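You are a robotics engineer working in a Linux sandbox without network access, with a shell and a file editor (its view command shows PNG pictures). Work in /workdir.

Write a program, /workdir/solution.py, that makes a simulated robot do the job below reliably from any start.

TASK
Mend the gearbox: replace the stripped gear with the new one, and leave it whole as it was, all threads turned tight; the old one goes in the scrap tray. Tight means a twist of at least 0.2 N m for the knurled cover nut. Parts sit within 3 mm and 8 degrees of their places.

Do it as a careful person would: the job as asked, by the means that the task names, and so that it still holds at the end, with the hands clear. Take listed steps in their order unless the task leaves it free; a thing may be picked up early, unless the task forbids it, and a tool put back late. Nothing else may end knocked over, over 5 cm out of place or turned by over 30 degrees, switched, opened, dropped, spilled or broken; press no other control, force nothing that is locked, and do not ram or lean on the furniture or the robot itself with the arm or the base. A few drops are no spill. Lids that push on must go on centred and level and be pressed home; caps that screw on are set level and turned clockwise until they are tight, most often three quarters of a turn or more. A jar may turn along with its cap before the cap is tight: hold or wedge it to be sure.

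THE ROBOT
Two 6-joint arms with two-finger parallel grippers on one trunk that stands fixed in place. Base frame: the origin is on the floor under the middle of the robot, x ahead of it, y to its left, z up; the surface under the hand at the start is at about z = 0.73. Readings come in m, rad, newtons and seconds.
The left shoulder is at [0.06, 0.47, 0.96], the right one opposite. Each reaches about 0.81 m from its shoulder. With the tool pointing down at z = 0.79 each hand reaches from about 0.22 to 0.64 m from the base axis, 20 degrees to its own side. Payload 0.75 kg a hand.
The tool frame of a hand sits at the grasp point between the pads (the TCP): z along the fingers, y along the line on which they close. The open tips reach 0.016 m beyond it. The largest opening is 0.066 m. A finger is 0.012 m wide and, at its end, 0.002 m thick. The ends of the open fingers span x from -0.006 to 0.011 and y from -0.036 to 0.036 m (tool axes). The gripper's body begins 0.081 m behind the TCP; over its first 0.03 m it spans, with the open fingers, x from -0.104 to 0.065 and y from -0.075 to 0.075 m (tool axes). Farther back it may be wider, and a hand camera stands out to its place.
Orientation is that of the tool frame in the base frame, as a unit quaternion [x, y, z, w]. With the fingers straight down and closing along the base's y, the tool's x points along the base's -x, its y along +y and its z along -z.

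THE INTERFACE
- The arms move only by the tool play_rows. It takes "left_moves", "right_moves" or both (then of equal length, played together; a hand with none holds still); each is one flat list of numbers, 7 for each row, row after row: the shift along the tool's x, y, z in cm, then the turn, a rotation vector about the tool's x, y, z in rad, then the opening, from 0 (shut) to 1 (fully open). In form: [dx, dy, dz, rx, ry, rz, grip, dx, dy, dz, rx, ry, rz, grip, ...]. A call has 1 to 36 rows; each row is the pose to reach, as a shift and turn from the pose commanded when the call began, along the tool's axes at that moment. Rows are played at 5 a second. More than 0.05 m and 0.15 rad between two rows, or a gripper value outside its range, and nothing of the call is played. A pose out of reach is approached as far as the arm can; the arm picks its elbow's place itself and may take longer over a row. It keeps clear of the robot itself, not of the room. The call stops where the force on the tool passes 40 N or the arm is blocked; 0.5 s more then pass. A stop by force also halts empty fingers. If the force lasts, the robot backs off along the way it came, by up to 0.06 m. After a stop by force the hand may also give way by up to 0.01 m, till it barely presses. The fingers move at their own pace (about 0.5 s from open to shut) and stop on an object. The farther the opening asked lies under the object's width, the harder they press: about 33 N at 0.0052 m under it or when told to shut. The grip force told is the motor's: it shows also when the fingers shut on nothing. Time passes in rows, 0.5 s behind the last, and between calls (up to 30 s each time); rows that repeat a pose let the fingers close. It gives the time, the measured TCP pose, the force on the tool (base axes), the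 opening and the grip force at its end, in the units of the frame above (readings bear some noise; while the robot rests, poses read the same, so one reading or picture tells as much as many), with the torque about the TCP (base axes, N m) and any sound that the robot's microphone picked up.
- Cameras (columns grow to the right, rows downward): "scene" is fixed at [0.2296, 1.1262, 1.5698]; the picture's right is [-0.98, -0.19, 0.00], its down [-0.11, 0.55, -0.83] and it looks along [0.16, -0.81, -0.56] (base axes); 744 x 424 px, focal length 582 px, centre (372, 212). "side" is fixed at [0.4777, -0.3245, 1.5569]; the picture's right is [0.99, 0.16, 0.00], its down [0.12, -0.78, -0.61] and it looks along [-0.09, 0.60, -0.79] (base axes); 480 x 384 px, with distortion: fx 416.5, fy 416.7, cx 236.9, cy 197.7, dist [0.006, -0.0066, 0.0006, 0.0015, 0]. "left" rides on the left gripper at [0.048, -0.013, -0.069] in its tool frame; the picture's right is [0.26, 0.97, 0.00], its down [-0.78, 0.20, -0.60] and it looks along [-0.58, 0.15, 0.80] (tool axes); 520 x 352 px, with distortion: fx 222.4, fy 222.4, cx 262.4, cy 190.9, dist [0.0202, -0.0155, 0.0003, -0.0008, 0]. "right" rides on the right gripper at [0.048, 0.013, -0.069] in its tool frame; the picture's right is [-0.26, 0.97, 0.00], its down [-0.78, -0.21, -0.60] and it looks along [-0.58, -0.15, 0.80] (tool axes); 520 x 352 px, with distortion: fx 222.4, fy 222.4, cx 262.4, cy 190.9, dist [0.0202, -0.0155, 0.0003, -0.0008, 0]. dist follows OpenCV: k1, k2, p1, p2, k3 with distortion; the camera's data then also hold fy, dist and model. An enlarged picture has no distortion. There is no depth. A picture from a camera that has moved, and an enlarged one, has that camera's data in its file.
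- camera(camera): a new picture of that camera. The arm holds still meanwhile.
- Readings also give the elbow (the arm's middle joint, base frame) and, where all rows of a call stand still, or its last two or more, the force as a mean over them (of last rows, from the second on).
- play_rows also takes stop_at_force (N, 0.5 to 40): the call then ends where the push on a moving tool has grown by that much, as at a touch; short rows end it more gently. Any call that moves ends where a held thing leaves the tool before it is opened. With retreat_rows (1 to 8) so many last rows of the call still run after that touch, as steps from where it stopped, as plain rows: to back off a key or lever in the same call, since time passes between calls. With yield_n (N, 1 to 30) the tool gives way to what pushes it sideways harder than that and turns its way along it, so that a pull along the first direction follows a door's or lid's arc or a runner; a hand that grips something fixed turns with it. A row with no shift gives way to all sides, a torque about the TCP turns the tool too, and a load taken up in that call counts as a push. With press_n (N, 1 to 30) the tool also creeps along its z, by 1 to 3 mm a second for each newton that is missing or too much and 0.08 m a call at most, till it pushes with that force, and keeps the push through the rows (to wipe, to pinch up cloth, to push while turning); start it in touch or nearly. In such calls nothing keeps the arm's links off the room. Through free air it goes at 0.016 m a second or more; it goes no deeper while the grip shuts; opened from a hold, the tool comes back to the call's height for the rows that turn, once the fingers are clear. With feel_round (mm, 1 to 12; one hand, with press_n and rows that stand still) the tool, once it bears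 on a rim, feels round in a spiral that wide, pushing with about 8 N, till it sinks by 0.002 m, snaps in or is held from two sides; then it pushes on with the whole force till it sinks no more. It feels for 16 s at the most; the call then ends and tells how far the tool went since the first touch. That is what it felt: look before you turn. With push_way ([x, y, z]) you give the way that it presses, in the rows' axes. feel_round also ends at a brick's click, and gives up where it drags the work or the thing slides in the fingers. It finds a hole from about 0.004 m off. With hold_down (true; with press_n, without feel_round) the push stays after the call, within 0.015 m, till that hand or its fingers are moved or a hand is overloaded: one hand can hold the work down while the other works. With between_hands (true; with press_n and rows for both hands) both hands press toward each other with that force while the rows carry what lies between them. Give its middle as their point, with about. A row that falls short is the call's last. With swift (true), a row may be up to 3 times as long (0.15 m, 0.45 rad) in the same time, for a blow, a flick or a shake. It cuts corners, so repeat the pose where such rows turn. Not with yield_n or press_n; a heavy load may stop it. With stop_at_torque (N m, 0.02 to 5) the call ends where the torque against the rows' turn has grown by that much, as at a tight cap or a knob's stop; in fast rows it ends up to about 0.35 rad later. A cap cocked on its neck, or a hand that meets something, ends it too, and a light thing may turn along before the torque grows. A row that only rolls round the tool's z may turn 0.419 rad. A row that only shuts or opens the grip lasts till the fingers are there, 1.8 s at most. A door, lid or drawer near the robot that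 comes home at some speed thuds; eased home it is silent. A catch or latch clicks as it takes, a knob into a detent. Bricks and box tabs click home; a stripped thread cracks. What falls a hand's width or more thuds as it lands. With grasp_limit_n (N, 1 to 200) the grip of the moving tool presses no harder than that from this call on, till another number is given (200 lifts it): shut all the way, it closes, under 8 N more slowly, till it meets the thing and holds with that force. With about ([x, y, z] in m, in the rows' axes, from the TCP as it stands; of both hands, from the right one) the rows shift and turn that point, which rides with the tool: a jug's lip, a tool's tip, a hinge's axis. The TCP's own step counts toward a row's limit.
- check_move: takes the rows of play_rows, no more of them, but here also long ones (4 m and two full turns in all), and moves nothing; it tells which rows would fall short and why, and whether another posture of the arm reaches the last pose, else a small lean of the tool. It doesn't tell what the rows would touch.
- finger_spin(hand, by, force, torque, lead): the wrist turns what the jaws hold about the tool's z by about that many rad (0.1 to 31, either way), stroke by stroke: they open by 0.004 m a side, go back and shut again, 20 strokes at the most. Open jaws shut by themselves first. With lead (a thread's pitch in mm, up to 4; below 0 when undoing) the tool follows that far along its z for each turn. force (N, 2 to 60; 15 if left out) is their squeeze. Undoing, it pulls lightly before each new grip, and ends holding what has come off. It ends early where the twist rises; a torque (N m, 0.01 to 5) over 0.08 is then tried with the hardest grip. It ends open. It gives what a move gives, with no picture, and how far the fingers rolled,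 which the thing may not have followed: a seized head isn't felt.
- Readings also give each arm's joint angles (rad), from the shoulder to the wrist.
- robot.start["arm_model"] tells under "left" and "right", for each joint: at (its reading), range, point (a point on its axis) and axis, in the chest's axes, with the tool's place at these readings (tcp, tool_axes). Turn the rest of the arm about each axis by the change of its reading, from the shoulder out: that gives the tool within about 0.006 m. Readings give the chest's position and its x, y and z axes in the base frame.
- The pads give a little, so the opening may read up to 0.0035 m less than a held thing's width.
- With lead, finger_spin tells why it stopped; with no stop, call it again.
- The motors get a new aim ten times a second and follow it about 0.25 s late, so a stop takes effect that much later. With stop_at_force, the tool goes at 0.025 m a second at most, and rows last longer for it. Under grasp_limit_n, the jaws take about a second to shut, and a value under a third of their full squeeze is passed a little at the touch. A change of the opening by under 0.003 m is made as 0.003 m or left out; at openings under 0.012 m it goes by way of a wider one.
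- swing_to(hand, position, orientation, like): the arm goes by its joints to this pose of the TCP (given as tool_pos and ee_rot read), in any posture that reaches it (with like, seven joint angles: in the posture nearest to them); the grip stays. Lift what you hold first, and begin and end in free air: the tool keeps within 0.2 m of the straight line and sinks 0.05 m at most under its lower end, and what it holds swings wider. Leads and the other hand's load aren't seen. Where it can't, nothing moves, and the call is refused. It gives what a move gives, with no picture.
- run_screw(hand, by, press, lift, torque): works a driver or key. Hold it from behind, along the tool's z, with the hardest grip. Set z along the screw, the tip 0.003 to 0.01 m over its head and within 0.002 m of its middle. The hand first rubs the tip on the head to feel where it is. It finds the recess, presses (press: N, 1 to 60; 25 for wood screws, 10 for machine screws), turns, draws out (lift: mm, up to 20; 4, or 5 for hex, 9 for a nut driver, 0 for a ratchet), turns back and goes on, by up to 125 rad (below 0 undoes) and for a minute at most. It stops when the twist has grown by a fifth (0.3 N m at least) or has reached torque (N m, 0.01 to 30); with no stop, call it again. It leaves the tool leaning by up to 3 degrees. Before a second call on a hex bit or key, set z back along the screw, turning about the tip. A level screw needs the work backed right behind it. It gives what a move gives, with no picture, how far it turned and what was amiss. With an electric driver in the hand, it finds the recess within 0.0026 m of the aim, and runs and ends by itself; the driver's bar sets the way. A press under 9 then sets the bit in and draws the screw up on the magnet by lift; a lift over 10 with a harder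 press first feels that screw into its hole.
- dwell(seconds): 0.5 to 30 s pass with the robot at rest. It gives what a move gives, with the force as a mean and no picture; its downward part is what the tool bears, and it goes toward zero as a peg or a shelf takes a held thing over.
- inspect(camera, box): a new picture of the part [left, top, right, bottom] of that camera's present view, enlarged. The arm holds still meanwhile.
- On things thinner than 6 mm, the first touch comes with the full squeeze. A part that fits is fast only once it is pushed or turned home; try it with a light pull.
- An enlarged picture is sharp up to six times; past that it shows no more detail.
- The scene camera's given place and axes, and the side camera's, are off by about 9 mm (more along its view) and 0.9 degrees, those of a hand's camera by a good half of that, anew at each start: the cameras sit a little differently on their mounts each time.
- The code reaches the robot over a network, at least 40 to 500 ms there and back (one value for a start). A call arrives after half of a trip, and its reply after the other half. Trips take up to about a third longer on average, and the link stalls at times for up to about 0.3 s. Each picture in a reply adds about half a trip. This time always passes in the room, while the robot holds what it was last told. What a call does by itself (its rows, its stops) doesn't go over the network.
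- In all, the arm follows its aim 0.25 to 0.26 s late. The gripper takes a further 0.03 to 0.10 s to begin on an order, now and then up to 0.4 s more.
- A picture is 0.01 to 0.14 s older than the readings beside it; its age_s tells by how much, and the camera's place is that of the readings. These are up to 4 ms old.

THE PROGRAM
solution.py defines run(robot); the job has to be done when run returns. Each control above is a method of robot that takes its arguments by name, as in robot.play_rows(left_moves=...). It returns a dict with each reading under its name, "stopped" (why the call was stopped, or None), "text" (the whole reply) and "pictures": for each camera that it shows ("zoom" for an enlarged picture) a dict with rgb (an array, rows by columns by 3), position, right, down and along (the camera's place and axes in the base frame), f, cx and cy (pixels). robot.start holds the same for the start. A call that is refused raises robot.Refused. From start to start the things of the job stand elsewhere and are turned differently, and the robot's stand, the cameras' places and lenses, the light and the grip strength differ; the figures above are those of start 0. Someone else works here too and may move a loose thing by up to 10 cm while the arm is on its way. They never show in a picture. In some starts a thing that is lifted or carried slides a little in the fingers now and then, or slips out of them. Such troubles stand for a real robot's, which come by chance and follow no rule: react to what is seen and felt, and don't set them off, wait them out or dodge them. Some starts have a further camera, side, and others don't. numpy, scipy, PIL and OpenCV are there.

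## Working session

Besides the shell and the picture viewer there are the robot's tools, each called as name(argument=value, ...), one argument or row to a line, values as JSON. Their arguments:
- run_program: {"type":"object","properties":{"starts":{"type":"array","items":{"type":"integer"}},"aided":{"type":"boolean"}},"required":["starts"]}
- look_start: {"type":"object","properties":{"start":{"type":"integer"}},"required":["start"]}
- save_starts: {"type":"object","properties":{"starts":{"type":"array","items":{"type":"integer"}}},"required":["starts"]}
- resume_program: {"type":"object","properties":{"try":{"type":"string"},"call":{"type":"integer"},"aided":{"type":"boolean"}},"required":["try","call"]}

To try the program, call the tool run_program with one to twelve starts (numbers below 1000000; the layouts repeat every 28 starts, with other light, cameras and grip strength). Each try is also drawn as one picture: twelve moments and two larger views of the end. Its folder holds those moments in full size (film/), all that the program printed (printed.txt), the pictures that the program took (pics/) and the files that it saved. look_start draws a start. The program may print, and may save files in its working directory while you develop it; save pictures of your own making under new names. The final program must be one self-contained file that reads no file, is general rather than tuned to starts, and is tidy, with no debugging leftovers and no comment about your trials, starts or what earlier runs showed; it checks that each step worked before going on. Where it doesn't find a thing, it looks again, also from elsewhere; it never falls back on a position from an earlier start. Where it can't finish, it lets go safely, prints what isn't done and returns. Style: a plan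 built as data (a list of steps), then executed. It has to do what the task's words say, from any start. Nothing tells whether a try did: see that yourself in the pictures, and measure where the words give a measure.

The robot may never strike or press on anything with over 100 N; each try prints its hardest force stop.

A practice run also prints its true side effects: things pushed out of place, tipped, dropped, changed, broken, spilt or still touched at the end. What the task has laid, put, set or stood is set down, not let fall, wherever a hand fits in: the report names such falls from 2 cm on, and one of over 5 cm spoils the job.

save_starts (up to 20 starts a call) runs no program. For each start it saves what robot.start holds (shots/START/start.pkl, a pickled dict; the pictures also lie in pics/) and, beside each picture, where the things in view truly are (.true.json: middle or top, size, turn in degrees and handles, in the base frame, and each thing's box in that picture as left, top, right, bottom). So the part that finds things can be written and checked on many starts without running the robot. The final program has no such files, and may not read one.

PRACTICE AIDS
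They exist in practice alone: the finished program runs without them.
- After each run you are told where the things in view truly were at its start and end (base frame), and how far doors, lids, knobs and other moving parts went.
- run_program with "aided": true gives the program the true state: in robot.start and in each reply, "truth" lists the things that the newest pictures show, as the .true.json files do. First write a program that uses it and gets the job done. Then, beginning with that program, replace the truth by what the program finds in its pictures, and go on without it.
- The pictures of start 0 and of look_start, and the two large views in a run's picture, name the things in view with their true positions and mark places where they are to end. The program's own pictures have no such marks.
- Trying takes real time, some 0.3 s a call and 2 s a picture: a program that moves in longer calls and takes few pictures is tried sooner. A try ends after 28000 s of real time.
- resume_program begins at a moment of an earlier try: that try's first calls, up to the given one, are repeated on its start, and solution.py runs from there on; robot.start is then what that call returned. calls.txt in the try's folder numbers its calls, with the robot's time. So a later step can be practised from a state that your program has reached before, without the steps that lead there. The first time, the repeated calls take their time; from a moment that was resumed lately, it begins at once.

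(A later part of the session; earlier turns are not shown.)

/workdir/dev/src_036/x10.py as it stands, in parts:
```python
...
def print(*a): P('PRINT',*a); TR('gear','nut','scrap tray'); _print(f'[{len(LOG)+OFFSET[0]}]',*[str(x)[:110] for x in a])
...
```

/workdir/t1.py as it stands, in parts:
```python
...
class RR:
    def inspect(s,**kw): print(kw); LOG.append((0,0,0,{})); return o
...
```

run_program(
  starts=[181,182,183,184,185,186,187,188,189,190,191,192],
  aided=false,
)

```text
start 181: the program ran to its end; ended at 941 s after 517 calls; force stops 0; side effects: none; picture: runs/036_start181/film.png
truly, at the start (base frame, m): gearbox housing middle [0.477, 0.078, 0.783], turned -135.0 degrees; gear cover middle [0.477, 0.078, 0.81], turned -135.0 degrees; motor pinion middle [0.502, 0.104, 0.792], turned -135.0 degrees; new gear middle [0.49, -0.046, 0.755], turned 99.0 degrees; output gear middle [0.452, 0.053, 0.792], turned -135.0 degrees; knurled cover nut middle [0.477, 0.078, 0.821], turned -135.0 degrees; stripped gear middle [0.477, 0.078, 0.792], turned -135.0 degrees; scrap top [0.46, -0.164, 0.746], turned -89.0 degrees; scrap tray middle [0.46, -0.164, 0.753], turned -89.0 degrees; grey project board middle [0.446, 0.086, 0.736], turned -89.0 degrees
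truly, at the end (base frame, m): gearbox housing middle [0.477, 0.078, 0.783], turned -135.0 degrees; gear cover middle [0.477, 0.078, 0.81], turned -135.0 degrees; motor pinion middle [0.503, 0.103, 0.792], turned -127.0 degrees; new gear middle [0.477, 0.078, 0.792], turned 113.0 degrees; output gear middle [0.452, 0.052, 0.792], turned 163.0 degrees; knurled cover nut middle [0.588, 0.015, 0.749], turned 169.0 degrees; stripped gear middle [0.459, -0.167, 0.759], turned -173.0 degrees; scrap top [0.46, -0.164, 0.746], turned -89.0 degrees; servo horn pack middle [0.47, 0.57, 0.738], turned -12.0 degrees; brown mailer right inner wall middle [0.397, 0.666, 0.731], turned to 0.0 degrees (shut 90.0, open 0.0); scrap tray middle [0.46, -0.164, 0.753], turned -89.0 degrees; brown mailer right wall top middle [0.397, 0.7, 0.731], turned to 0.0 degrees (shut 90.0, open 0.0)
truly, parts that move: brown mailer right inner wall turns from 90 (shut) to 0 (open) degrees: 0 at the start, 0 to 0 on the way, 0 at the end; brown mailer right wall top turns from 90 (shut) to 0 (open) degrees: 0 at the start, 0 to 0 on the way, 0 at the end; brown mailer right outer wall turns from 90 (shut) to 0 (open) degrees: -0 at the start, -0 to -0 on the way, -0 at the end
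Trouble: the right hand stopped: stopped in row 13 (right hand): the held thing left the tool; the commanded pose is now the measured one
Trouble: the new gear is not where it was
Trouble: the nut is not on its seat
Trouble: no hand can bring the nut to its place
Trouble: no hand can bring the nut to its place
Trouble: no hand can bring the nut to its place
Trouble: no hand can bring the nut to its place
Trouble: no hand can bring the nut to its place
Trouble: no hand can bring the nut to its place
Trouble: no hand can bring the nut to its place
Gave up at "fit the nut": no hand can bring the nut to its place. Not done: fit the nut; turn the nut tight

start 182: the program ran to its end; ended at 1056 s after 514 calls; force stops 0; side effects: none; picture: runs/036_start182/film.png
truly, at the start (base frame, m): gearbox housing middle [0.34, 0.108, 0.783], turned -65.0 degrees; gear cover middle [0.34, 0.108, 0.81], turned -65.0 degrees; motor pinion middle [0.325, 0.141, 0.792], turned -65.0 degrees; new gear middle [0.456, 0.108, 0.755], turned 137.0 degrees; output gear middle [0.355, 0.076, 0.792], turned -65.0 degrees; knurled cover nut middle [0.34, 0.108, 0.821], turned -65.0 degrees; stripped gear middle [0.34, 0.108, 0.792], turned -65.0 degrees; scrap top [0.364, -0.131, 0.746], turned -101.0 degrees; scrap tray middle [0.364, -0.131, 0.753], turned -101.0 degrees; grey project board middle [0.401, 0.11, 0.736], turned -90.0 degrees; servo horn pack middle [0.42, 0.57, 0.738], turned -12.0 degrees
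truly, at the end (base frame, m): gearbox housing middle [0.341, 0.109, 0.783], turned -64.0 degrees; gear cover middle [0.342, 0.109, 0.81], turned -64.0 degrees; motor pinion middle [0.326, 0.141, 0.792], turned -65.0 degrees; new gear middle [0.342, 0.109, 0.792], turned -62.0 degrees; output gear middle [0.357, 0.076, 0.792], turned -49.0 degrees; knurled cover nut middle [0.341, 0.109, 0.821], turned -8.0 degrees; stripped gear middle [0.365, -0.128, 0.759], turned -93.0 degrees; scrap top [0.365, -0.132, 0.746], turned -101.0 degrees; servo horn pack middle [0.42, 0.57, 0.738], turned -12.0 degrees; brown mailer right inner wall middle [0.347, 0.666, 0.731], turned to 0.0 degrees (shut 90.0, open 0.0); scrap tray middle [0.365, -0.132, 0.753], turned -101.0 degrees; brown mailer right wall top middle [0.347, 0.7, 0.731], turned to 0.0 degrees (shut 90.0, open 0.0); boxed gyro board middle [0.5, 0.635, 0.738], turned -96.0 degrees; red plug middle [0.534, -0.61, 0.735], turned 90.0 degrees
truly, parts that move: brown mailer right inner wall turns from 90 (shut) to 0 (open) degrees: 0 at the start, 0 to 0 on the way, 0 at the end; brown mailer right wall top turns from 90 (shut) to 0 (open) degrees: 0 at the start, 0 to 0 on the way, 0 at the end; brown mailer right outer wall turns from 90 (shut) to 0 (open) degrees: -0 at the start, -0 to -0 on the way, -0 at the end; brown mailer right back ear turns from 90 (shut) to 0 (open) degrees: 0 at the start, 0 to 0 on the way, 0 at the end
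The gearbox is mended.

start 183: the program ran to its end; ended at 1098 s after 521 calls; force stops 0; side effects: none; picture: runs/036_start183/film.png
truly, at the start (base frame, m): gearbox housing middle [0.418, 0.322, 0.783], turned -38.0 degrees; gear cover middle [0.418, 0.322, 0.81], turned -38.0 degrees; motor pinion middle [0.389, 0.344, 0.792], turned -38.0 degrees; new gear middle [0.472, 0.061, 0.755], turned 117.0 degrees; output gear middle [0.446, 0.3, 0.792], turned -38.0 degrees; knurled cover nut middle [0.418, 0.322, 0.821], turned -38.0 degrees; stripped gear middle [0.418, 0.322, 0.792], turned -38.0 degrees; scrap top [0.447, -0.044, 0.746], turned -88.0 degrees; red plug middle [0.584, -0.56, 0.735], turned 90.0 degrees; yellow plug middle [0.576, -0.616, 0.735], turned 90.0 degrees; grey project board middle [0.428, 0.205, 0.736], turned -88.0 degrees; servo horn pack middle [0.47, 0.62, 0.738], turned -12.0 degrees
truly, at the end (base frame, m): gearbox housing middle [0.418, 0.322, 0.783], turned -38.0 degrees; gear cover middle [0.418, 0.322, 0.81], turned -38.0 degrees; motor pinion middle [0.389, 0.344, 0.792], turned -28.0 degrees; new gear middle [0.418, 0.322, 0.792], turned -134.0 degrees; output gear middle [0.447, 0.3, 0.792], turned -17.0 degrees; knurled cover nut middle [0.418, 0.322, 0.821], turned 0.0 degrees; stripped gear middle [0.448, -0.044, 0.759], turned -172.0 degrees; scrap top [0.448, -0.045, 0.746], turned -88.0 degrees; grey project board middle [0.428, 0.205, 0.736], turned -88.0 degrees; servo horn pack middle [0.47, 0.62, 0.738], turned -12.0 degrees
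truly, parts that move: brown mailer right inner wall turns from 90 (shut) to 0 (open) degrees: 0 at the start, 0 to 0 on the way, 0 at the end; brown mailer right wall top turns from 90 (shut) to 0 (open) degrees: 0 at the start, 0 to 0 on the way, 0 at the end; brown mailer right outer wall turns from 90 (shut) to 0 (open) degrees: -0 at the start, -0 to -0 on the way, -0 at the end; brown mailer right back ear turns from 90 (shut) to 0 (open) degrees: 0 at the start, 0 to 0 on the way, 0 at the end; brown mailer right lid wing turns from 90 (shut) to 0 (open) degrees: 0 at the start, 0 to 0 on the way, 0 at the end
The gearbox is mended.

start 184: the program ran to its end; ended at 1007 s after 538 calls; force stops 0; side effects: none; picture: runs/036_start184/film.png
truly, at the start (base frame, m): gearbox housing middle [0.357, -0.054, 0.783], turned -140.0 degrees; gear cover middle [0.357, -0.054, 0.81], turned -140.0 degrees; motor pinion middle [0.385, -0.031, 0.792], turned -140.0 degrees; new gear middle [0.438, -0.209, 0.755], turned 12.0 degrees; output gear middle [0.33, -0.078, 0.792], turned -140.0 degrees; knurled cover nut middle [0.357, -0.054, 0.821], turned -140.0 degrees; stripped gear middle [0.357, -0.054, 0.792], turned -140.0 degrees; scrap top [0.411, -0.317, 0.746], turned -91.0 degrees; scrap tray middle [0.411, -0.317, 0.753], turned -91.0 degrees; grey project board middle [0.406, -0.067, 0.736], turned -91.0 degrees
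truly, at the end (base frame, m): gearbox housing middle [0.356, -0.055, 0.783], turned -139.0 degrees; gear cover middle [0.356, -0.054, 0.81], turned -138.0 degrees; motor pinion middle [0.382, -0.031, 0.792], turned -139.0 degrees; new gear middle [0.355, -0.055, 0.792], turned 116.0 degrees; output gear middle [0.328, -0.079, 0.792], turned -174.0 degrees; knurled cover nut middle [0.356, -0.055, 0.821], turned -72.0 degrees; stripped gear middle [0.418, -0.315, 0.759], turned 127.0 degrees; scrap top [0.411, -0.317, 0.746], turned -91.0 degrees; scrap tray middle [0.411, -0.317, 0.753], turned -91.0 degrees; servo horn pack middle [0.42, 0.47, 0.738], turned -12.0 degrees; brown mailer right inner wall middle [0.347, 0.566, 0.731], turned to 0.0 degrees (shut 90.0, open 0.0); brown mailer right wall top middle [0.347, 0.6, 0.731], turned to 0.0 degrees (shut 90.0, open 0.0); brown mailer right outer wall middle [0.347, 0.635, 0.731], turned to -0.0 degrees (shut 90.0, open 0.0); brown mailer right front ear middle [0.26, 0.645, 0.731], turned to -0.0 degrees (shut 90.0, open 0.0); boxed gyro board middle [0.5, 0.535, 0.738], turned -96.0 degrees; brown mailer right back ear middle [0.434, 0.645, 0.731], turned to 0.0 degrees (shut 90.0, open 0.0)
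truly, parts that move: brown mailer right inner wall turns from 90 (shut) to 0 (open) degrees: 0 at the start, 0 to 0 on the way, 0 at the end; brown mailer right wall top turns from 90 (shut) to 0 (open) degrees: 0 at the start, 0 to 0 on the way, 0 at the end; brown mailer right outer wall turns from 90 (shut) to 0 (open) degrees: -0 at the start, -0 to -0 on the way, -0 at the end; brown mailer right front ear turns from 90 (shut) to 0 (open) degrees: -0 at the start, -0 to -0 on the way, -0 at the end; brown mailer right back ear turns from 90 (shut) to 0 (open) degrees: 0 at the start, 0 to 0 on the way, 0 at the end
Trouble: the right hand stopped: stopped in row 6 (right hand): the held thing left the tool; the commanded pose is now the measured one
The gearbox is mended.

start 185: the program ran to its end; ended at 1039 s after 505 calls; force stops 0; side effects: none; picture: runs/036_start185/film.png
truly, at the start (base frame, m): gearbox housing middle [0.449, 0.092, 0.783], turned -121.0 degrees; gear cover middle [0.449, 0.092, 0.81], turned -121.0 degrees; motor pinion middle [0.467, 0.123, 0.792], turned -121.0 degrees; new gear middle [0.354, -0.044, 0.755], turned -86.0 degrees; output gear middle [0.43, 0.061, 0.792], turned -121.0 degrees; knurled cover nut middle [0.449, 0.092, 0.821], turned -121.0 degrees; stripped gear middle [0.449, 0.092, 0.792], turned -121.0 degrees; scrap top [0.416, -0.145, 0.746], turned -86.0 degrees; grey project board middle [0.388, 0.104, 0.736], turned -86.0 degrees; scrap tray middle [0.416, -0.145, 0.753], turned -86.0 degrees; servo horn pack middle [0.42, 0.52, 0.738], turned -12.0 degrees
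truly, at the end (base frame, m): gearbox housing middle [0.449, 0.092, 0.783], turned -121.0 degrees; gear cover middle [0.449, 0.092, 0.81], turned -121.0 degrees; motor pinion middle [0.468, 0.123, 0.792], turned -128.0 degrees; new gear middle [0.449, 0.092, 0.792], turned -86.0 degrees; output gear middle [0.43, 0.061, 0.792], turned -94.0 degrees; knurled cover nut middle [0.449, 0.092, 0.821], turned -128.0 degrees; stripped gear middle [0.417, -0.148, 0.759], turned 71.0 degrees; scrap top [0.417, -0.145, 0.746], turned -86.0 degrees; servo horn pack middle [0.42, 0.52, 0.738], turned -12.0 degrees; brown mailer right inner wall middle [0.347, 0.616, 0.731], turned to 0.0 degrees (shut 90.0, open 0.0); brown mailer right wall top middle [0.347, 0.65, 0.731], turned to 0.0 degrees (shut 90.0, open 0.0); boxed gyro board middle [0.5, 0.585, 0.738], turned -96.0 degrees; brown mailer right outer wall middle [0.347, 0.685, 0.731], turned to -0.0 degrees (shut 90.0, open 0.0); brown mailer right front ear middle [0.26, 0.695, 0.731], turned to -0.0 degrees (shut 90.0, open 0.0); scrap tray middle [0.417, -0.145, 0.753], turned -86.0 degrees
truly, parts that move: brown mailer right inner wall turns from 90 (shut) to 0 (open) degrees: 0 at the start, 0 to 0 on the way, 0 at the end; brown mailer right wall top turns from 90 (shut) to 0 (open) degrees: 0 at the start, 0 to 0 on the way, 0 at the end; brown mailer right outer wall turns from 90 (shut) to 0 (open) degrees: -0 at the start, -0 to -0 on the way, -0 at the end; brown mailer right front ear turns from 90 (shut) to 0 (open) degrees: -0 at the start, -0 to -0 on the way, -0 at the end; brown mailer right back ear turns from 90 (shut) to 0 (open) degrees: 0 at the start, 0 to 0 on the way, 0 at the end; brown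 mailer right lid wing turns from 90 (shut) to 0 (open) degrees: 0 at the start, 0 to 0 on the way, 0 at the end
The gearbox is mended.

start 186: the program ran to its end; ended at 985 s after 498 calls; force stops 0; side effects: none; picture: runs/036_start186/film.png
truly, at the start (base frame, m): gearbox housing middle [0.421, 0.267, 0.783], turned -128.0 degrees; gear cover middle [0.421, 0.267, 0.81], turned -128.0 degrees; motor pinion middle [0.443, 0.295, 0.792], turned -128.0 degrees; new gear middle [0.449, 0.06, 0.755], turned 15.0 degrees; output gear middle [0.398, 0.239, 0.792], turned -128.0 degrees; knurled cover nut middle [0.421, 0.267, 0.821], turned -128.0 degrees; stripped gear middle [0.421, 0.267, 0.792], turned -128.0 degrees; scrap top [0.354, 0.038, 0.746], turned -3.0 degrees; scrap tray middle [0.354, 0.038, 0.753], turned -3.0 degrees; grey project board middle [0.385, 0.164, 0.736], turned -92.0 degrees; servo horn pack middle [0.42, 0.62, 0.738], turned -12.0 degrees; boxed gyro board middle [0.5, 0.685, 0.738], turned -96.0 degrees; brown mailer right inner wall middle [0.347, 0.716, 0.731], turned to 0.0 degrees (shut 90.0, open 0.0)
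truly, at the end (base frame, m): gearbox housing middle [0.421, 0.267, 0.783], turned -129.0 degrees; gear cover middle [0.421, 0.267, 0.81], turned -129.0 degrees; motor pinion middle [0.444, 0.295, 0.792], turned -129.0 degrees; new gear middle [0.421, 0.267, 0.792], turned -24.0 degrees; output gear middle [0.399, 0.239, 0.792], turned -152.0 degrees; knurled cover nut middle [0.421, 0.267, 0.821], turned -162.0 degrees; stripped gear middle [0.356, 0.039, 0.759], turned -84.0 degrees; scrap top [0.354, 0.038, 0.746], turned -3.0 degrees; servo horn pack middle [0.42, 0.62, 0.738], turned -12.0 degrees; grey project board middle [0.385, 0.164, 0.736], turned -92.0 degrees; red plug middle [0.534, -0.56, 0.735], turned 90.0 degrees; brown mailer right inner wall middle [0.347, 0.716, 0.731], turned to 0.0 degrees (shut 90.0, open 0.0); yellow plug middle [0.526, -0.616, 0.735], turned 90.0 degrees
truly, parts that move: brown mailer right inner wall turns from 90 (shut) to 0 (open) degrees: 0 at the start, 0 to 0 on the way, 0 at the end; brown mailer right wall top turns from 90 (shut) to 0 (open) degrees: 0 at the start, 0 to 0 on the way, 0 at the end; brown mailer right outer wall turns from 90 (shut) to 0 (open) degrees: -0 at the start, -0 to -0 on the way, -0 at the end; brown mailer right back ear turns from 90 (shut) to 0 (open) degrees: 0 at the start, 0 to 0 on the way, 0 at the end; brown mailer right front ear turns from 90 (shut) to 0 (open) degrees: -0 at the start, -0 to -0 on the way, -0 at the end
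The gearbox is mended.

start 187: the program ran to its end; ended at 1089 s after 469 calls; force stops 0; side effects: kd worn was dropped, not set down; picture: runs/036_start187/film.png
truly, at the start (base frame, m): gearbox housing middle [0.377, 0.237, 0.783], turned -111.0 degrees; gear cover middle [0.377, 0.237, 0.81], turned -111.0 degrees; motor pinion middle [0.39, 0.271, 0.792], turned -111.0 degrees; new gear middle [0.39, 0.032, 0.755], turned 110.0 degrees; output gear middle [0.364, 0.204, 0.792], turned -111.0 degrees; knurled cover nut middle [0.377, 0.237, 0.821], turned -111.0 degrees; stripped gear middle [0.377, 0.237, 0.792], turned -111.0 degrees; scrap top [0.362, -0.1, 0.746], turned -88.0 degrees; scrap tray middle [0.362, -0.1, 0.753], turned -88.0 degrees; grey project board middle [0.342, 0.149, 0.736], turned -88.0 degrees; servo horn pack middle [0.37, 0.62, 0.738], turned -12.0 degrees; gearbox leaflet middle [0.669, 0.175, 0.863], turned -89.0 degrees; boxed gyro board middle [0.45, 0.685, 0.738], turned -96.0 degrees; brown mailer right inner wall middle [0.297, 0.716, 0.731], turned to 0.0 degrees (shut 90.0, open 0.0)
truly, at the end (base frame, m): gearbox housing middle [0.377, 0.236, 0.783], turned -112.0 degrees; gear cover middle [0.377, 0.236, 0.81], turned -112.0 degrees; motor pinion middle [0.391, 0.27, 0.792], turned -132.0 degrees; new gear middle [0.377, 0.236, 0.792], turned -178.0 degrees; output gear middle [0.364, 0.203, 0.792], turned -107.0 degrees; knurled cover nut middle [0.377, 0.236, 0.821], turned -102.0 degrees; stripped gear middle [0.38, -0.106, 0.759], turned 4.0 degrees; scrap top [0.362, -0.101, 0.746], turned -88.0 degrees; servo horn pack middle [0.37, 0.62, 0.738], turned -12.0 degrees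; red plug middle [0.484, -0.56, 0.735], turned 90.0 degrees; grey project board middle [0.342, 0.149, 0.736], turned -88.0 degrees; yellow plug middle [0.476, -0.616, 0.735], turned 90.0 degrees; brown mailer right inner wall middle [0.297, 0.716, 0.731], turned to 0.0 degrees (shut 90.0, open 0.0); scrap tray middle [0.362, -0.101, 0.753], turned -88.0 degrees; boxed gyro board middle [0.45, 0.685, 0.738], turned -96.0 degrees; blue plug middle [0.467, -0.672, 0.735], turned 90.0 degrees
truly, parts that move: brown mailer right inner wall turns from 90 (shut) to 0 (open) degrees: 0 at the start, 0 to 0 on the way, 0 at the end; brown mailer right wall top turns from 90 (shut) to 0 (open) degrees: 0 at the start, 0 to 0 on the way, 0 at the end; brown mailer right outer wall turns from 90 (shut) to 0 (open) degrees: -0 at the start, -0 to -0 on the way, -0 at the end; brown mailer right back ear turns from 90 (shut) to 0 (open) degrees: 0 at the start, 0 to 0 on the way, 0 at the end
Trouble: the left hand stopped: stopped in row 5 (left hand): the held thing left the tool; the commanded pose is now the measured one
Trouble: the cover is not where it was
The gearbox is mended.

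start 188: the program ran to its end; ended at 1127 s after 523 calls; force stops 0; side effects: none; picture: runs/036_start188/film.png
truly, at the start (base frame, m): gearbox housing middle [0.351, 0.11, 0.783], turned -130.0 degrees; gear cover middle [0.351, 0.11, 0.81], turned -130.0 degrees; motor pinion middle [0.374, 0.138, 0.792], turned -130.0 degrees; new gear middle [0.407, -0.018, 0.755], turned 77.0 degrees; output gear middle [0.328, 0.083, 0.792], turned -130.0 degrees; knurled cover nut middle [0.351, 0.11, 0.821], turned -130.0 degrees; stripped gear middle [0.351, 0.11, 0.792], turned -130.0 degrees; scrap top [0.441, -0.127, 0.746], turned -91.0 degrees; scrap tray middle [0.441, -0.127, 0.753], turned -91.0 degrees; grey project board middle [0.388, 0.023, 0.736], turned -90.0 degrees; gearbox leaflet middle [0.728, 0.03, 0.863], turned -92.0 degrees; servo horn pack middle [0.42, 0.52, 0.738], turned -12.0 degrees
truly, at the end (base frame, m): gearbox housing middle [0.352, 0.11, 0.783], turned -130.0 degrees; gear cover middle [0.352, 0.109, 0.81], turned -130.0 degrees; motor pinion middle [0.375, 0.137, 0.792], turned -130.0 degrees; new gear middle [0.352, 0.109, 0.792], turned -160.0 degrees; output gear middle [0.329, 0.082, 0.792], turned -101.0 degrees; knurled cover nut middle [0.352, 0.11, 0.821], turned -106.0 degrees; stripped gear middle [0.444, -0.125, 0.759], turned -113.0 degrees; scrap top [0.441, -0.127, 0.746], turned -91.0 degrees; servo horn pack middle [0.42, 0.52, 0.738], turned -12.0 degrees; brown mailer right inner wall middle [0.347, 0.616, 0.731], turned to 0.0 degrees (shut 90.0, open 0.0); brown mailer right wall top middle [0.347, 0.65, 0.731], turned to 0.0 degrees (shut 90.0, open 0.0); boxed gyro board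 middle [0.5, 0.585, 0.738], turned -96.0 degrees; brown mailer right outer wall middle [0.347, 0.685, 0.731], turned to -0.0 degrees (shut 90.0, open 0.0); brown mailer right front ear middle [0.26, 0.695, 0.731], turned to -0.0 degrees (shut 90.0, open 0.0); brown mailer right back ear middle [0.434, 0.695, 0.731], turned to 0.0 degrees (shut 90.0, open 0.0); scrap tray middle [0.441, -0.127, 0.753], turned -91.0 degrees
truly, parts that move: brown mailer right inner wall turns from 90 (shut) to 0 (open) degrees: 0 at the start, 0 to 0 on the way, 0 at the end; brown mailer right wall top turns from 90 (shut) to 0 (open) degrees: 0 at the start, 0 to 0 on the way, 0 at the end; brown mailer right outer wall turns from 90 (shut) to 0 (open) degrees: -0 at the start, -0 to -0 on the way, -0 at the end; brown mailer right front ear turns from 90 (shut) to 0 (open) degrees: -0 at the start, -0 to -0 on the way, -0 at the end; brown mailer right back ear turns from 90 (shut) to 0 (open) degrees: 0 at the start, 0 to 0 on the way, 0 at the end
Trouble: the left hand stopped: stopped in row 8 (left hand): the held thing left the tool; the commanded pose is now the measured one
Trouble: the output gear is not where it was
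The gearbox is mended.

start 189: the program ran to its end; ended at 1030 s after 517 calls; force stops 0; side effects: none; picture: runs/036_start189/film.png
truly, at the start (base frame, m): gearbox housing middle [0.368, 0.136, 0.783], turned -98.0 degrees; gear cover middle [0.368, 0.136, 0.81], turned -98.0 degrees; motor pinion middle [0.373, 0.172, 0.792], turned -98.0 degrees; new gear middle [0.356, -0.063, 0.755], turned 133.0 degrees; output gear middle [0.362, 0.1, 0.792], turned -98.0 degrees; knurled cover nut middle [0.368, 0.136, 0.821], turned -98.0 degrees; stripped gear middle [0.368, 0.136, 0.792], turned -98.0 degrees; scrap top [0.378, -0.243, 0.746], turned -91.0 degrees; grey project board middle [0.371, 0.007, 0.736], turned -91.0 degrees; scrap tray middle [0.378, -0.243, 0.753], turned -91.0 degrees; servo horn pack middle [0.42, 0.52, 0.738], turned -12.0 degrees; gearbox leaflet middle [0.698, 0.104, 0.863], turned -104.0 degrees; boxed gyro board middle [0.5, 0.585, 0.738], turned -96.0 degrees; brown mailer right inner wall middle [0.347, 0.616, 0.731], turned to 0.0 degrees (shut 90.0, open 0.0); brown mailer right wall top middle [0.347, 0.65, 0.731], turned to 0.0 degrees (shut 90.0, open 0.0)
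truly, at the end (base frame, m): gearbox housing middle [0.366, 0.135, 0.783], turned -100.0 degrees; gear cover middle [0.366, 0.135, 0.81], turned -100.0 degrees; motor pinion middle [0.373, 0.171, 0.792], turned -99.0 degrees; new gear middle [0.366, 0.135, 0.792], turned -145.0 degrees; output gear middle [0.36, 0.1, 0.792], turned -78.0 degrees; knurled cover nut middle [0.366, 0.135, 0.821], turned 69.0 degrees; stripped gear middle [0.375, -0.248, 0.759], turned -115.0 degrees; scrap top [0.378, -0.243, 0.746], turned -91.0 degrees; servo horn pack middle [0.42, 0.52, 0.738], turned -12.0 degrees; scrap tray middle [0.378, -0.243, 0.753], turned -91.0 degrees; brown mailer right inner wall middle [0.347, 0.616, 0.731], turned to 0.0 degrees (shut 90.0, open 0.0); brown mailer right wall top middle [0.347, 0.65, 0.731], turned to 0.0 degrees (shut 90.0, open 0.0); boxed gyro board middle [0.5, 0.585, 0.738], turned -96.0 degrees; brown mailer right outer wall middle [0.347, 0.685, 0.731], turned to -0.0 degrees (shut 90.0, open 0.0)
truly, parts that move: brown mailer right inner wall turns from 90 (shut) to 0 (open) degrees: 0 at the start, 0 to 0 on the way, 0 at the end; brown mailer right wall top turns from 90 (shut) to 0 (open) degrees: 0 at the start, 0 to 0 on the way, 0 at the end; brown mailer right outer wall turns from 90 (shut) to 0 (open) degrees: -0 at the start, -0 to -0 on the way, -0 at the end; brown mailer right back ear turns from 90 (shut) to 0 (open) degrees: 0 at the start, 0 to 0 on the way, 0 at the end
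The gearbox is mended.

start 190: the program ran to its end; ended at 1130 s after 545 calls; force stops 0; side effects: none; picture: runs/036_start190/film.png
truly, at the start (base frame, m): gearbox housing middle [0.402, 0.206, 0.783], turned -89.0 degrees; gear cover middle [0.402, 0.206, 0.81], turned -89.0 degrees; motor pinion middle [0.401, 0.242, 0.792], turned -89.0 degrees; new gear middle [0.382, 0.05, 0.755], turned 79.0 degrees; output gear middle [0.403, 0.17, 0.792], turned -89.0 degrees; knurled cover nut middle [0.402, 0.206, 0.821], turned -89.0 degrees; stripped gear middle [0.402, 0.206, 0.792], turned -89.0 degrees; scrap top [0.33, -0.125, 0.746], turned -92.0 degrees; scrap tray middle [0.33, -0.125, 0.753], turned -92.0 degrees; grey project board middle [0.327, 0.125, 0.736], turned -92.0 degrees; servo horn pack middle [0.37, 0.62, 0.738], turned -12.0 degrees; gearbox leaflet middle [0.676, 0.183, 0.863], turned -81.0 degrees; boxed gyro board middle [0.45, 0.685, 0.738], turned -96.0 degrees
truly, at the end (base frame, m): gearbox housing middle [0.403, 0.204, 0.783], turned -89.0 degrees; gear cover middle [0.403, 0.204, 0.81], turned -89.0 degrees; motor pinion middle [0.403, 0.24, 0.792], turned -78.0 degrees; new gear middle [0.403, 0.204, 0.792], turned 68.0 degrees; output gear middle [0.404, 0.168, 0.792], turned -75.0 degrees; knurled cover nut middle [0.403, 0.204, 0.821], turned -78.0 degrees; stripped gear middle [0.33, -0.12, 0.759], turned -174.0 degrees; scrap top [0.33, -0.126, 0.746], turned -92.0 degrees; servo horn pack middle [0.37, 0.62, 0.738], turned -12.0 degrees; red plug middle [0.484, -0.56, 0.735], turned 90.0 degrees; yellow plug middle [0.476, -0.616, 0.735], turned 90.0 degrees; scrap tray middle [0.33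, -0.126, 0.753], turned -92.0 degrees; brown mailer right inner wall middle [0.297, 0.716, 0.731], turned to 0.0 degrees (shut 90.0, open 0.0); grey project board middle [0.328, 0.124, 0.736], turned -92.0 degrees; boxed gyro board middle [0.45, 0.685, 0.738], turned -96.0 degrees; blue plug middle [0.468, -0.672, 0.735], turned 90.0 degrees
truly, parts that move: brown mailer right inner wall turns from 90 (shut) to 0 (open) degrees: 0 at the start, 0 to 0 on the way, 0 at the end; brown mailer right wall top turns from 90 (shut) to 0 (open) degrees: 0 at the start, 0 to 0 on the way, 0 at the end; brown mailer right outer wall turns from 90 (shut) to 0 (open) degrees: -0 at the start, -0 to -0 on the way, -0 at the end
Trouble: the left hand stopped: stopped in row 7 (left hand): the held thing left the tool; the commanded pose is now the measured one
The gearbox is mended.

start 191: the program ran to its end; ended at 1109 s after 523 calls; force stops 0; side effects: none; picture: runs/036_start191/film.png
truly, at the start (base frame, m): gearbox housing middle [0.336, 0.202, 0.783], turned -93.0 degrees; gear cover middle [0.336, 0.202, 0.81], turned -93.0 degrees; motor pinion middle [0.338, 0.238, 0.792], turned -93.0 degrees; new gear middle [0.415, 0.002, 0.755], turned -114.0 degrees; output gear middle [0.334, 0.166, 0.792], turned -93.0 degrees; knurled cover nut middle [0.336, 0.202, 0.821], turned -93.0 degrees; stripped gear middle [0.336, 0.202, 0.792], turned -93.0 degrees; scrap top [0.367, -0.138, 0.746], turned -86.0 degrees; scrap tray middle [0.367, -0.138, 0.753], turned -86.0 degrees; grey project board middle [0.341, 0.111, 0.736], turned -86.0 degrees; gearbox leaflet middle [0.659, 0.066, 0.863], turned -91.0 degrees; servo horn pack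 middle [0.37, 0.57, 0.738], turned -12.0 degrees; boxed gyro board middle [0.45, 0.635, 0.738], turned -96.0 degrees
truly, at the end (base frame, m): gearbox housing middle [0.336, 0.201, 0.783], turned -94.0 degrees; gear cover middle [0.336, 0.201, 0.81], turned -94.0 degrees; motor pinion middle [0.338, 0.237, 0.792], turned -95.0 degrees; new gear middle [0.336, 0.201, 0.792], turned -62.0 degrees; output gear middle [0.334, 0.165, 0.792], turned -109.0 degrees; knurled cover nut middle [0.336, 0.201, 0.821], turned -102.0 degrees; stripped gear middle [0.367, -0.137, 0.759], turned 20.0 degrees; scrap top [0.367, -0.138, 0.746], turned -86.0 degrees; servo horn pack middle [0.37, 0.57, 0.738], turned -12.0 degrees; brown mailer right inner wall middle [0.297, 0.666, 0.731], turned to 0.0 degrees (shut 90.0, open 0.0); boxed gyro board middle [0.45, 0.635, 0.738], turned -96.0 degrees; red plug middle [0.484, -0.61, 0.735], turned 90.0 degrees; brown mailer right wall top middle [0.297, 0.7, 0.731], turned to 0.0 degrees (shut 90.0, open 0.0); scrap tray middle [0.367, -0.138, 0.753], turned -86.0 degrees; grey project board middle [0.342, 0.111, 0.736], turned -87.0 degrees; brown mailer right outer wall middle [0.297, 0.735, 0.731], turned to -0.0 degrees (shut 90.0, open 0.0)
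truly, parts that move: brown mailer right inner wall turns from 90 (shut) to 0 (open) degrees: 0 at the start, 0 to 0 on the way, 0 at the end; brown mailer right wall top turns from 90 (shut) to 0 (open) degrees: 0 at the start, 0 to 0 on the way, 0 at the end; brown mailer right outer wall turns from 90 (shut) to 0 (open) degrees: -0 at the start, -0 to -0 on the way, -0 at the end; brown mailer right back ear turns from 90 (shut) to 0 (open) degrees: 0 at the start, 0 to 0 on the way, 0 at the end; brown mailer right lid wing turns from 90 (shut) to 0 (open) degrees: 0 at the start, 0 to 0 on the way, 0 at the end
The gearbox is mended.

start 192: the program ran to its end; ended at 1108 s after 512 calls; force stops 0; side effects: none; picture: runs/036_start192/film.png
truly, at the start (base frame, m): gearbox housing middle [0.384, 0.082, 0.783], turned -125.0 degrees; gear cover middle [0.384, 0.082, 0.81], turned -125.0 degrees; motor pinion middle [0.405, 0.112, 0.792], turned -125.0 degrees; new gear middle [0.33, -0.059, 0.755], turned 69.0 degrees; output gear middle [0.363, 0.053, 0.792], turned -125.0 degrees; knurled cover nut middle [0.384, 0.082, 0.821], turned -125.0 degrees; stripped gear middle [0.384, 0.082, 0.792], turned -125.0 degrees; scrap top [0.364, -0.233, 0.746], turned -89.0 degrees; scrap tray middle [0.364, -0.233, 0.753], turned -89.0 degrees; grey project board middle [0.349, 0.017, 0.736], turned -89.0 degrees; gearbox leaflet middle [0.703, -0.025, 0.863], turned -84.0 degrees
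truly, at the end (base frame, m): gearbox housing middle [0.383, 0.082, 0.783], turned -126.0 degrees; gear cover middle [0.383, 0.081, 0.81], turned -126.0 degrees; motor pinion middle [0.405, 0.111, 0.792], turned -135.0 degrees; new gear middle [0.383, 0.082, 0.792], turned 60.0 degrees; output gear middle [0.362, 0.053, 0.792], turned -131.0 degrees; knurled cover nut middle [0.383, 0.082, 0.821], turned -114.0 degrees; stripped gear middle [0.364, -0.234, 0.759], turned -52.0 degrees; scrap top [0.364, -0.233, 0.746], turned -89.0 degrees; servo horn pack middle [0.37, 0.52, 0.738], turned -12.0 degrees; scrap tray middle [0.364, -0.233, 0.753], turned -89.0 degrees; brown mailer right inner wall middle [0.297, 0.616, 0.731], turned to 0.0 degrees (shut 90.0, open 0.0); brown mailer right wall top middle [0.297, 0.65, 0.731], turned to 0.0 degrees (shut 90.0, open 0.0); brown mailer right outer wall middle [0.297, 0.685, 0.731], turned to -0.0 degrees (shut 90.0, open 0.0); brown mailer right front ear middle [0.21, 0.695, 0.731], turned to -0.0 degrees (shut 90.0, open 0.0); brown mailer right back ear middle [0.384, 0.695, 0.731], turned to 0.0 degrees (shut 90.0, open 0.0); red plug middle [0.484, -0.66, 0.735], turned 90.0 degrees
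truly, parts that move: brown mailer right inner wall turns from 90 (shut) to 0 (open) degrees: 0 at the start, 0 to 0 on the way, 0 at the end; brown mailer right wall top turns from 90 (shut) to 0 (open) degrees: 0 at the start, 0 to 0 on the way, 0 at the end; brown mailer right outer wall turns from 90 (shut) to 0 (open) degrees: -0 at the start, -0 to -0 on the way, -0 at the end; brown mailer right front ear turns from 90 (shut) to 0 (open) degrees: -0 at the start, -0 to -0 on the way, -0 at the end; brown mailer right back ear turns from 90 (shut) to 0 (open) degrees: 0 at the start, 0 to 0 on the way, 0 at the end; brown mailer right lid wing turns from 90 (shut) to 0 (open) degrees: 0 at the start, 0 to 0 on the way, 0 at the end
Trouble: the left hand stopped: stopped in row 7 (left hand): the held thing left the tool; the commanded pose is now the measured one
The gearbox is mended.
```

View /workdir/runs/036_start181/film.png

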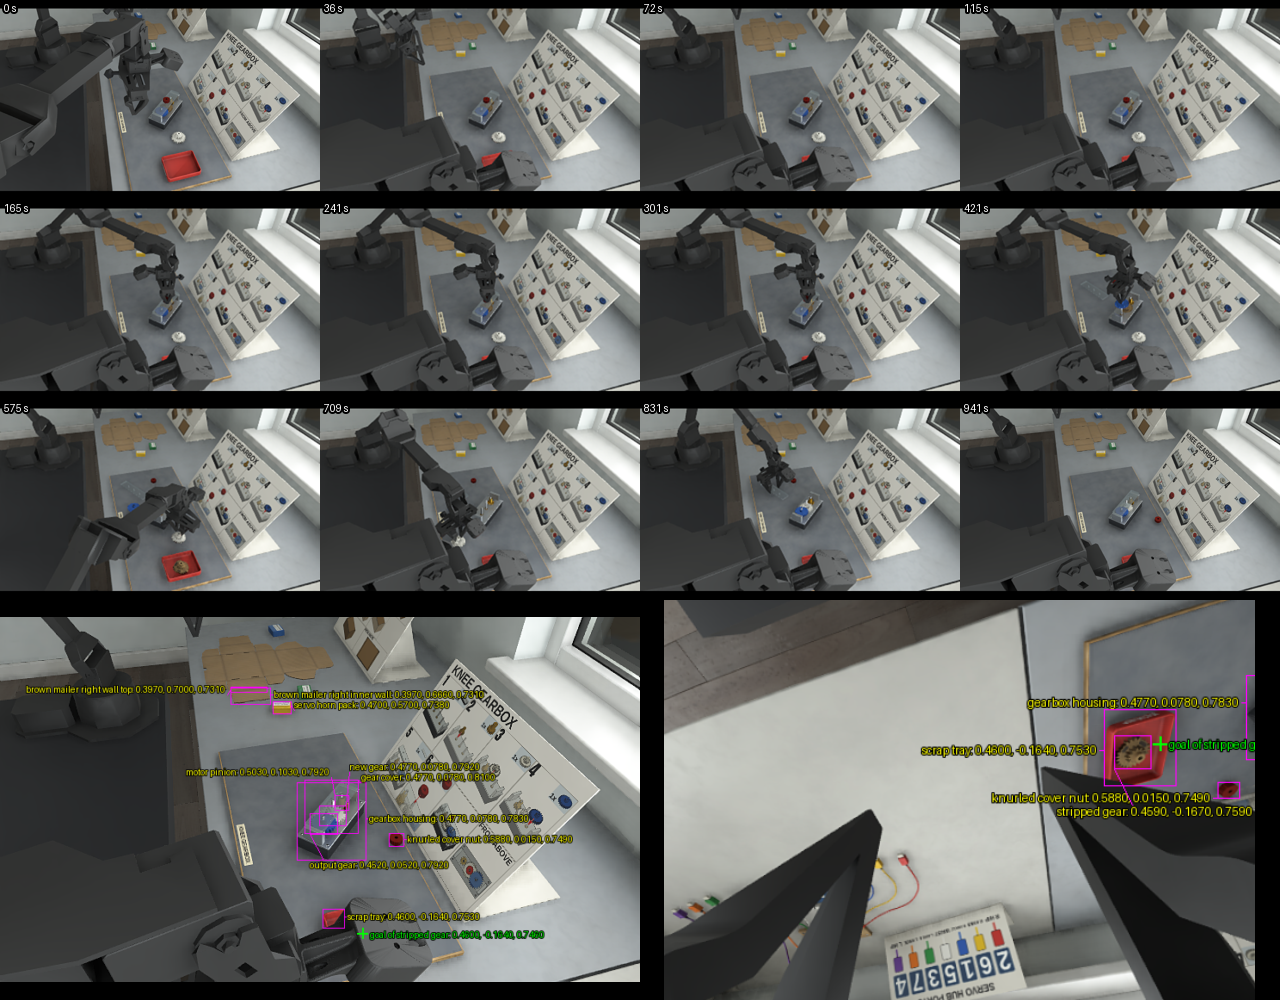

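```bash
cd /workdir; ls runs/036_start181 runs/036_start181/film; ls runs/036_start181/pics | tail -60 | tr '\n' ' '; cut -c1-150 runs/036_start181/calls.txt | sed -n '405,450p'; grep -h "dropped\|fell\|let fall" -r runs/*/report* runs/*/*.txt 2>/dev/null | grep -v "^\[" | sort | uniq -c | head
```

```text
runs/036_start181:
calls.txt
film
film.png
pics
printed.txt
solution.py

runs/036_start181/film:
00_0s.png
01_36s.png
02_72s.png
03_115s.png
04_165s.png
05_241s.png
06_301s.png
07_421s.png
08_575s.png
09_709s.png
10_831s.png
11_941s.png
457_zoom.json 457_zoom.png 460_zoom.json 460_zoom.png 464_zoom.json 464_zoom.png 472_zoom.json 472_zoom.png 475_zoom.json 475_zoom.png 476_zoom.json 476_zoom.png 478_zoom.json 478_zoom.png 479_zoom.json 479_zoom.png 493_zoom.json 493_zoom.png 494_zoom.json 494_zoom.png 497_zoom.json 497_zoom.png 501_zoom.json 501_zoom.png 511_zoom.json 511_zoom.png 514_zoom.json 514_zoom.png 516_zoom.json 516_zoom.png 517_zoom.json 517_zoom.png 530_zoom.json 530_zoom.png 531_zoom.json 531_zoom.png 535_zoom.json 535_zoom.png 539_zoom.json 539_zoom.png 545_zoom.json 545_zoom.png 548_zoom.json 548_zoom.png 550_zoom.json 550_zoom.png 551_zoom.json 551_zoom.png 562_zoom.json 562_zoom.png 563_zoom.json 563_zoom.png 566_zoom.json 566_zoom.png 567_zoom.json 567_zoom.png 569_zoom.json 569_zoom.png 570_zoom.json 570_zoom.png 405 749.8 s inspect
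406 750.7 s inspect
407 755.1 s play_rows
408 757.0 s play_rows
409 757.0 s inspect
410 759.2 s play_rows
411 760.2 s play_rows
412 762.2 s play_rows
413 762.3 s inspect
414 764.3 s play_rows
415 766.1 s play_rows
416 767.9 s play_rows
417 769.8 s play_rows
418 771.6 s play_rows
419 773.6 s play_rows
420 775.6 s play_rows
421 775.7 s inspect
422 779.0 s play_rows
423 783.4 s play_rows
424 783.5 s inspect
425 784.2 s inspect
426 786.4 s play_rows
427 786.5 s inspect
428 786.8 s inspect
429 789.5 s play_rows
430 791.3 s play_rows
431 793.8 s play_rows
432 796.0 s play_rows
433 798.0 s play_rows
434 800.0 s play_rows
435 801.8 s play_rows
436 803.6 s play_rows
437 805.4 s play_rows
438 806.4 s play_rows
439 809.0 s play_rows
440 810.5 s play_rows
441 810.6 s inspect
442 811.5 s inspect
443 816.4 s play_rows
444 818.4 s play_rows
445 818.5 s inspect
446 820.8 s play_rows
447 821.8 s play_rows
448 823.8 s play_rows
449 823.8 s inspect
450 825.9 s play_rows
```

```bash
cd /workdir && cut -c1-150 runs/036_start181/calls.txt | sed -n '450,520p' | awk '{printf "%s %s %s | ", $1,$2,substr($4,1,4)}'; echo; cat mont.py; P=runs/036_start181/pics; python3 mont.py v/a.png 4 0.6 $P/{501,511,514,516,517,530,531,535,539,545,548,550,551,562,563,566,567,569,570}_zoom.png
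```

```text
450 825.9 play | 451 827.7 play | 452 829.5 play | 453 831.5 play | 454 833.3 play | 455 834.9 play | 456 836.9 play | 457 838.9 play | 458 839.0 insp | 459 842.2 play | 460 849.2 play | 461 849.3 insp | 462 852.2 play | 463 852.3 insp | 464 852.6 insp | 465 854.9 play | 466 856.6 play | 467 858.6 play | 468 860.4 play | 469 862.2 play | 470 864.0 play | 471 865.9 play | 472 867.7 play | 473 869.5 play | 474 870.5 play | 475 873.1 play | 476 874.0 play | 477 874.1 insp | 478 874.8 insp | 479 879.8 play | 480 881.9 play | 481 881.9 insp | 482 884.0 play | 483 885.0 play | 484 887.2 play | 485 887.2 insp | 486 889.2 play | 487 891.0 play | 488 892.0 play | 489 894.0 play | 490 896.0 play | 491 896.1 insp | 492 899.4 play | 493 903.8 play | 494 903.9 insp | 495 906.8 play | 496 906.9 insp | 497 907.1 insp | 498 909.5 play | 499 911.3 play | 500 913.1 play | 501 914.9 play | 502 916.9 play | 503 918.7 play | 504 920.5 play | 505 921.5 play | 506 924.1 play | 507 925.1 play | 508 925.2 insp | 509 926.1 insp | 510 928.2 play | 511 928.2 insp | 512 929.0 insp | 513 933.3 play | 514 933.4 insp | 515 933.7 insp | 516 939.2 play | 517 941.1 play | 
import sys,cv2,numpy as np
def montage(ims,cols,out,labels=None):
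    h=max(i.shape[0] for i in ims); w=max(i.shape[1] for i in ims)
    rows=(len(ims)+cols-1)//cols
    M=np.zeros((rows*h,cols*w,3),np.uint8)
    for k,i in enumerate(ims):
        if i.ndim==2: i=cv2.cvtColor(i,cv2.COLOR_GRAY2BGR)
        r,c=divmod(k,cols); M[r*h:r*h+i.shape[0],c*w:c*w+i.shape[1]]=i
        if labels: cv2.putText(M,str(labels[k]),(c*w+4,r*h+16),0,0.55,(0,255,255),1,cv2.LINE_AA)
    cv2.imwrite(out,M)
if __name__=='__main__':
    out=sys.argv[1]; cols=int(sys.argv[2]); sc=float(sys.argv[3]); fs=sys.argv[4:]
    montage([cv2.resize(cv2.imread(f),None,fx=sc,fy=sc,interpolation=cv2.INTER_AREA if sc<1 else cv2.INTER_CUBIC) for f in fs],cols,out,['/'.join(f.split('/')[-3:]).replace('/pics','') for f in fs])
```

View /workdir/v/a.png

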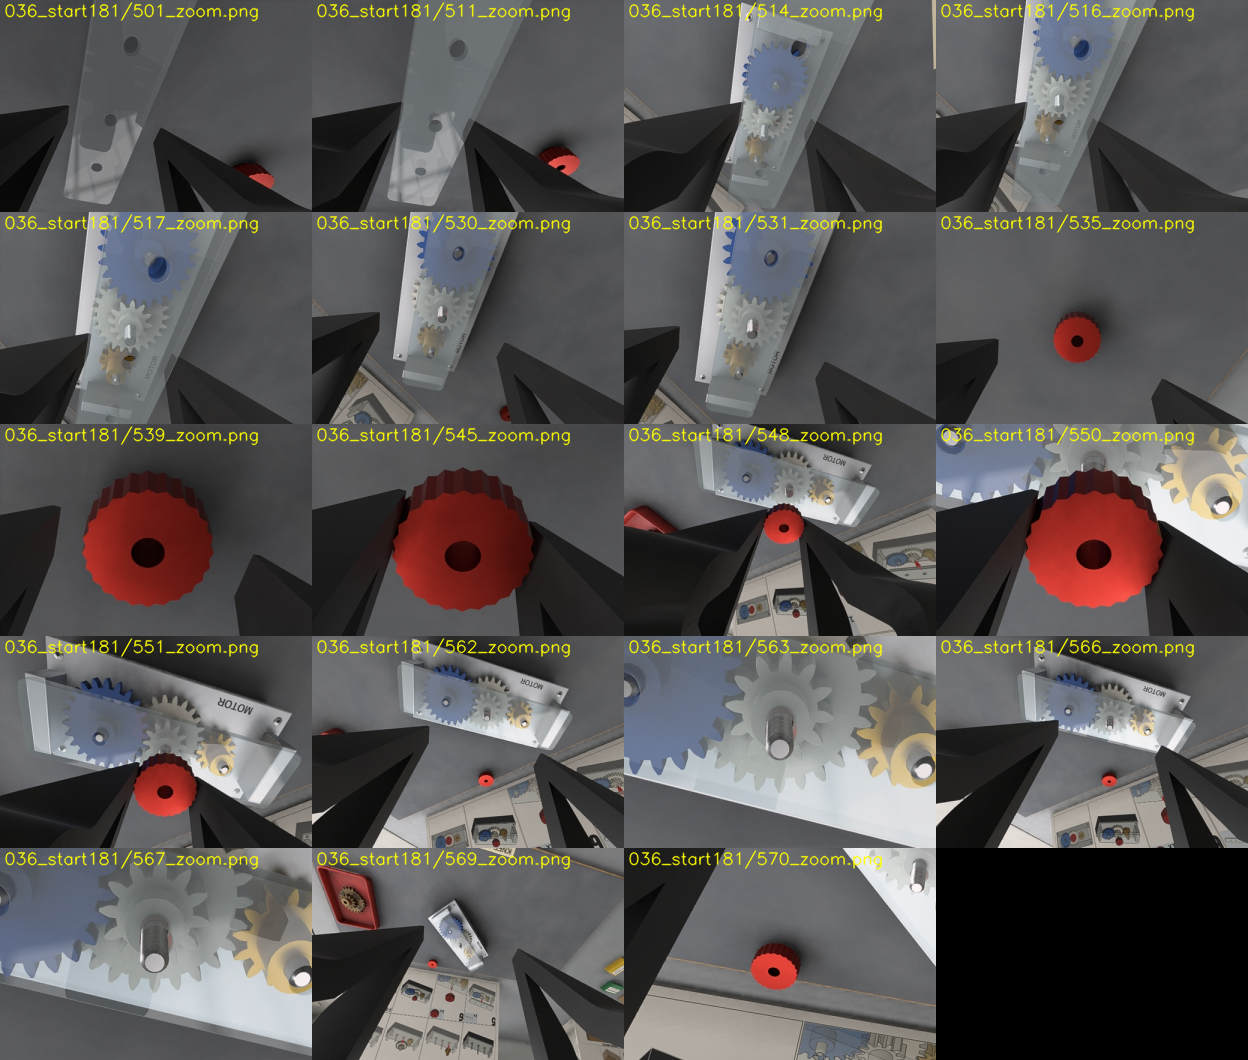

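```bash
cd /workdir && cat > solution.py <<'E'
import numpy as np
def run(robot):
    s=robot.start
    print({k:s[k] for k in ('t','left_tool_pos','left_ee_rot','left_force','left_grip_width','left_grip_force')})
    for cam,box in (('left',[130,130,390,306]),('left',[0,0,520,352]),('scene',[330,120,480,205])):
        r=robot.inspect(camera=cam,box=box)
        for t in r.get('truth') or []:
            if 'nut' in t['name'] or 'housing' in t['name']: print(cam,t['name'],t.get('centre'),t.get('tilt'),t.get('foot_top_z'),t.get('yaw'))
    robot.camera(camera='scene')
E
```

```text
(no output)
```

resume_program(
  try="036_start181",
  call=503,
  aided=true,
)

```text
start 181: the program ran to its end; ended at 919 s after 4 calls; force stops 0; side effects: kd nut is still touched; picture: runs/037_start181/film.png
truly, at the start (base frame, m): gearbox housing middle [0.477, 0.078, 0.783], turned -135.0 degrees; gear cover middle [0.477, 0.078, 0.81], turned -135.0 degrees; motor pinion middle [0.502, 0.104, 0.792], turned -135.0 degrees; new gear middle [0.49, -0.046, 0.755], turned 99.0 degrees; output gear middle [0.452, 0.053, 0.792], turned -135.0 degrees; knurled cover nut middle [0.477, 0.078, 0.821], turned -135.0 degrees; stripped gear middle [0.477, 0.078, 0.792], turned -135.0 degrees; scrap top [0.46, -0.164, 0.746], turned -89.0 degrees; scrap tray middle [0.46, -0.164, 0.753], turned -89.0 degrees; grey project board middle [0.446, 0.086, 0.736], turned -89.0 degrees
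truly, at the end (base frame, m): gearbox housing middle [0.477, 0.078, 0.783], turned -135.0 degrees; gear cover middle [0.477, 0.078, 0.81], turned -135.0 degrees; motor pinion middle [0.503, 0.103, 0.792], turned -127.0 degrees; new gear middle [0.477, 0.078, 0.792], turned 113.0 degrees; output gear middle [0.452, 0.052, 0.792], turned 163.0 degrees; knurled cover nut middle [0.477, 0.078, 0.828], turned -135.0 degrees; stripped gear middle [0.459, -0.167, 0.759], turned -173.0 degrees; scrap top [0.46, -0.164, 0.746], turned -89.0 degrees; grey project board middle [0.446, 0.086, 0.736], turned -89.0 degrees; gearbox leaflet middle [0.729, 0.036, 0.863], turned -89.0 degrees; scrap tray middle [0.46, -0.164, 0.753], turned -89.0 degrees
truly, parts that move: brown mailer right inner wall turns from 90 (shut) to 0 (open) degrees: 0 at the start, 0 to 0 on the way, 0 at the end; brown mailer right wall top turns from 90 (shut) to 0 (open) degrees: 0 at the start, 0 to 0 on the way, 0 at the end; brown mailer right outer wall turns from 90 (shut) to 0 (open) degrees: -0 at the start, -0 to -0 on the way, -0 at the end
{'t': 918.7, 'left_tool_pos': [0.4796, 0.0731, 0.8407], 'left_ee_rot': [0.368, 0.93, 0.015, 0.018], 'left_force': [-2.1, 0.8, -0.9], 'left_grip_width': 0.0248, 'left_grip_force': 33.4}
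left gearbox housing [0.477, 0.078, 0.783] 0 [0.742, 0.824] -135.0
left knurled cover nut [0.477, 0.078, 0.828] 0 [0.82, 0.835] -135.0
left gearbox housing [0.477, 0.078, 0.783] 0 [0.742, 0.824] -135.0
left knurled cover nut [0.477, 0.078, 0.828] 0 [0.82, 0.835] -135.0
scene gearbox housing [0.477, 0.078, 0.783] 0 [0.742, 0.824] -135.0
scene knurled cover nut [0.477, 0.078, 0.828] 0 [0.82, 0.835] -135.0
```

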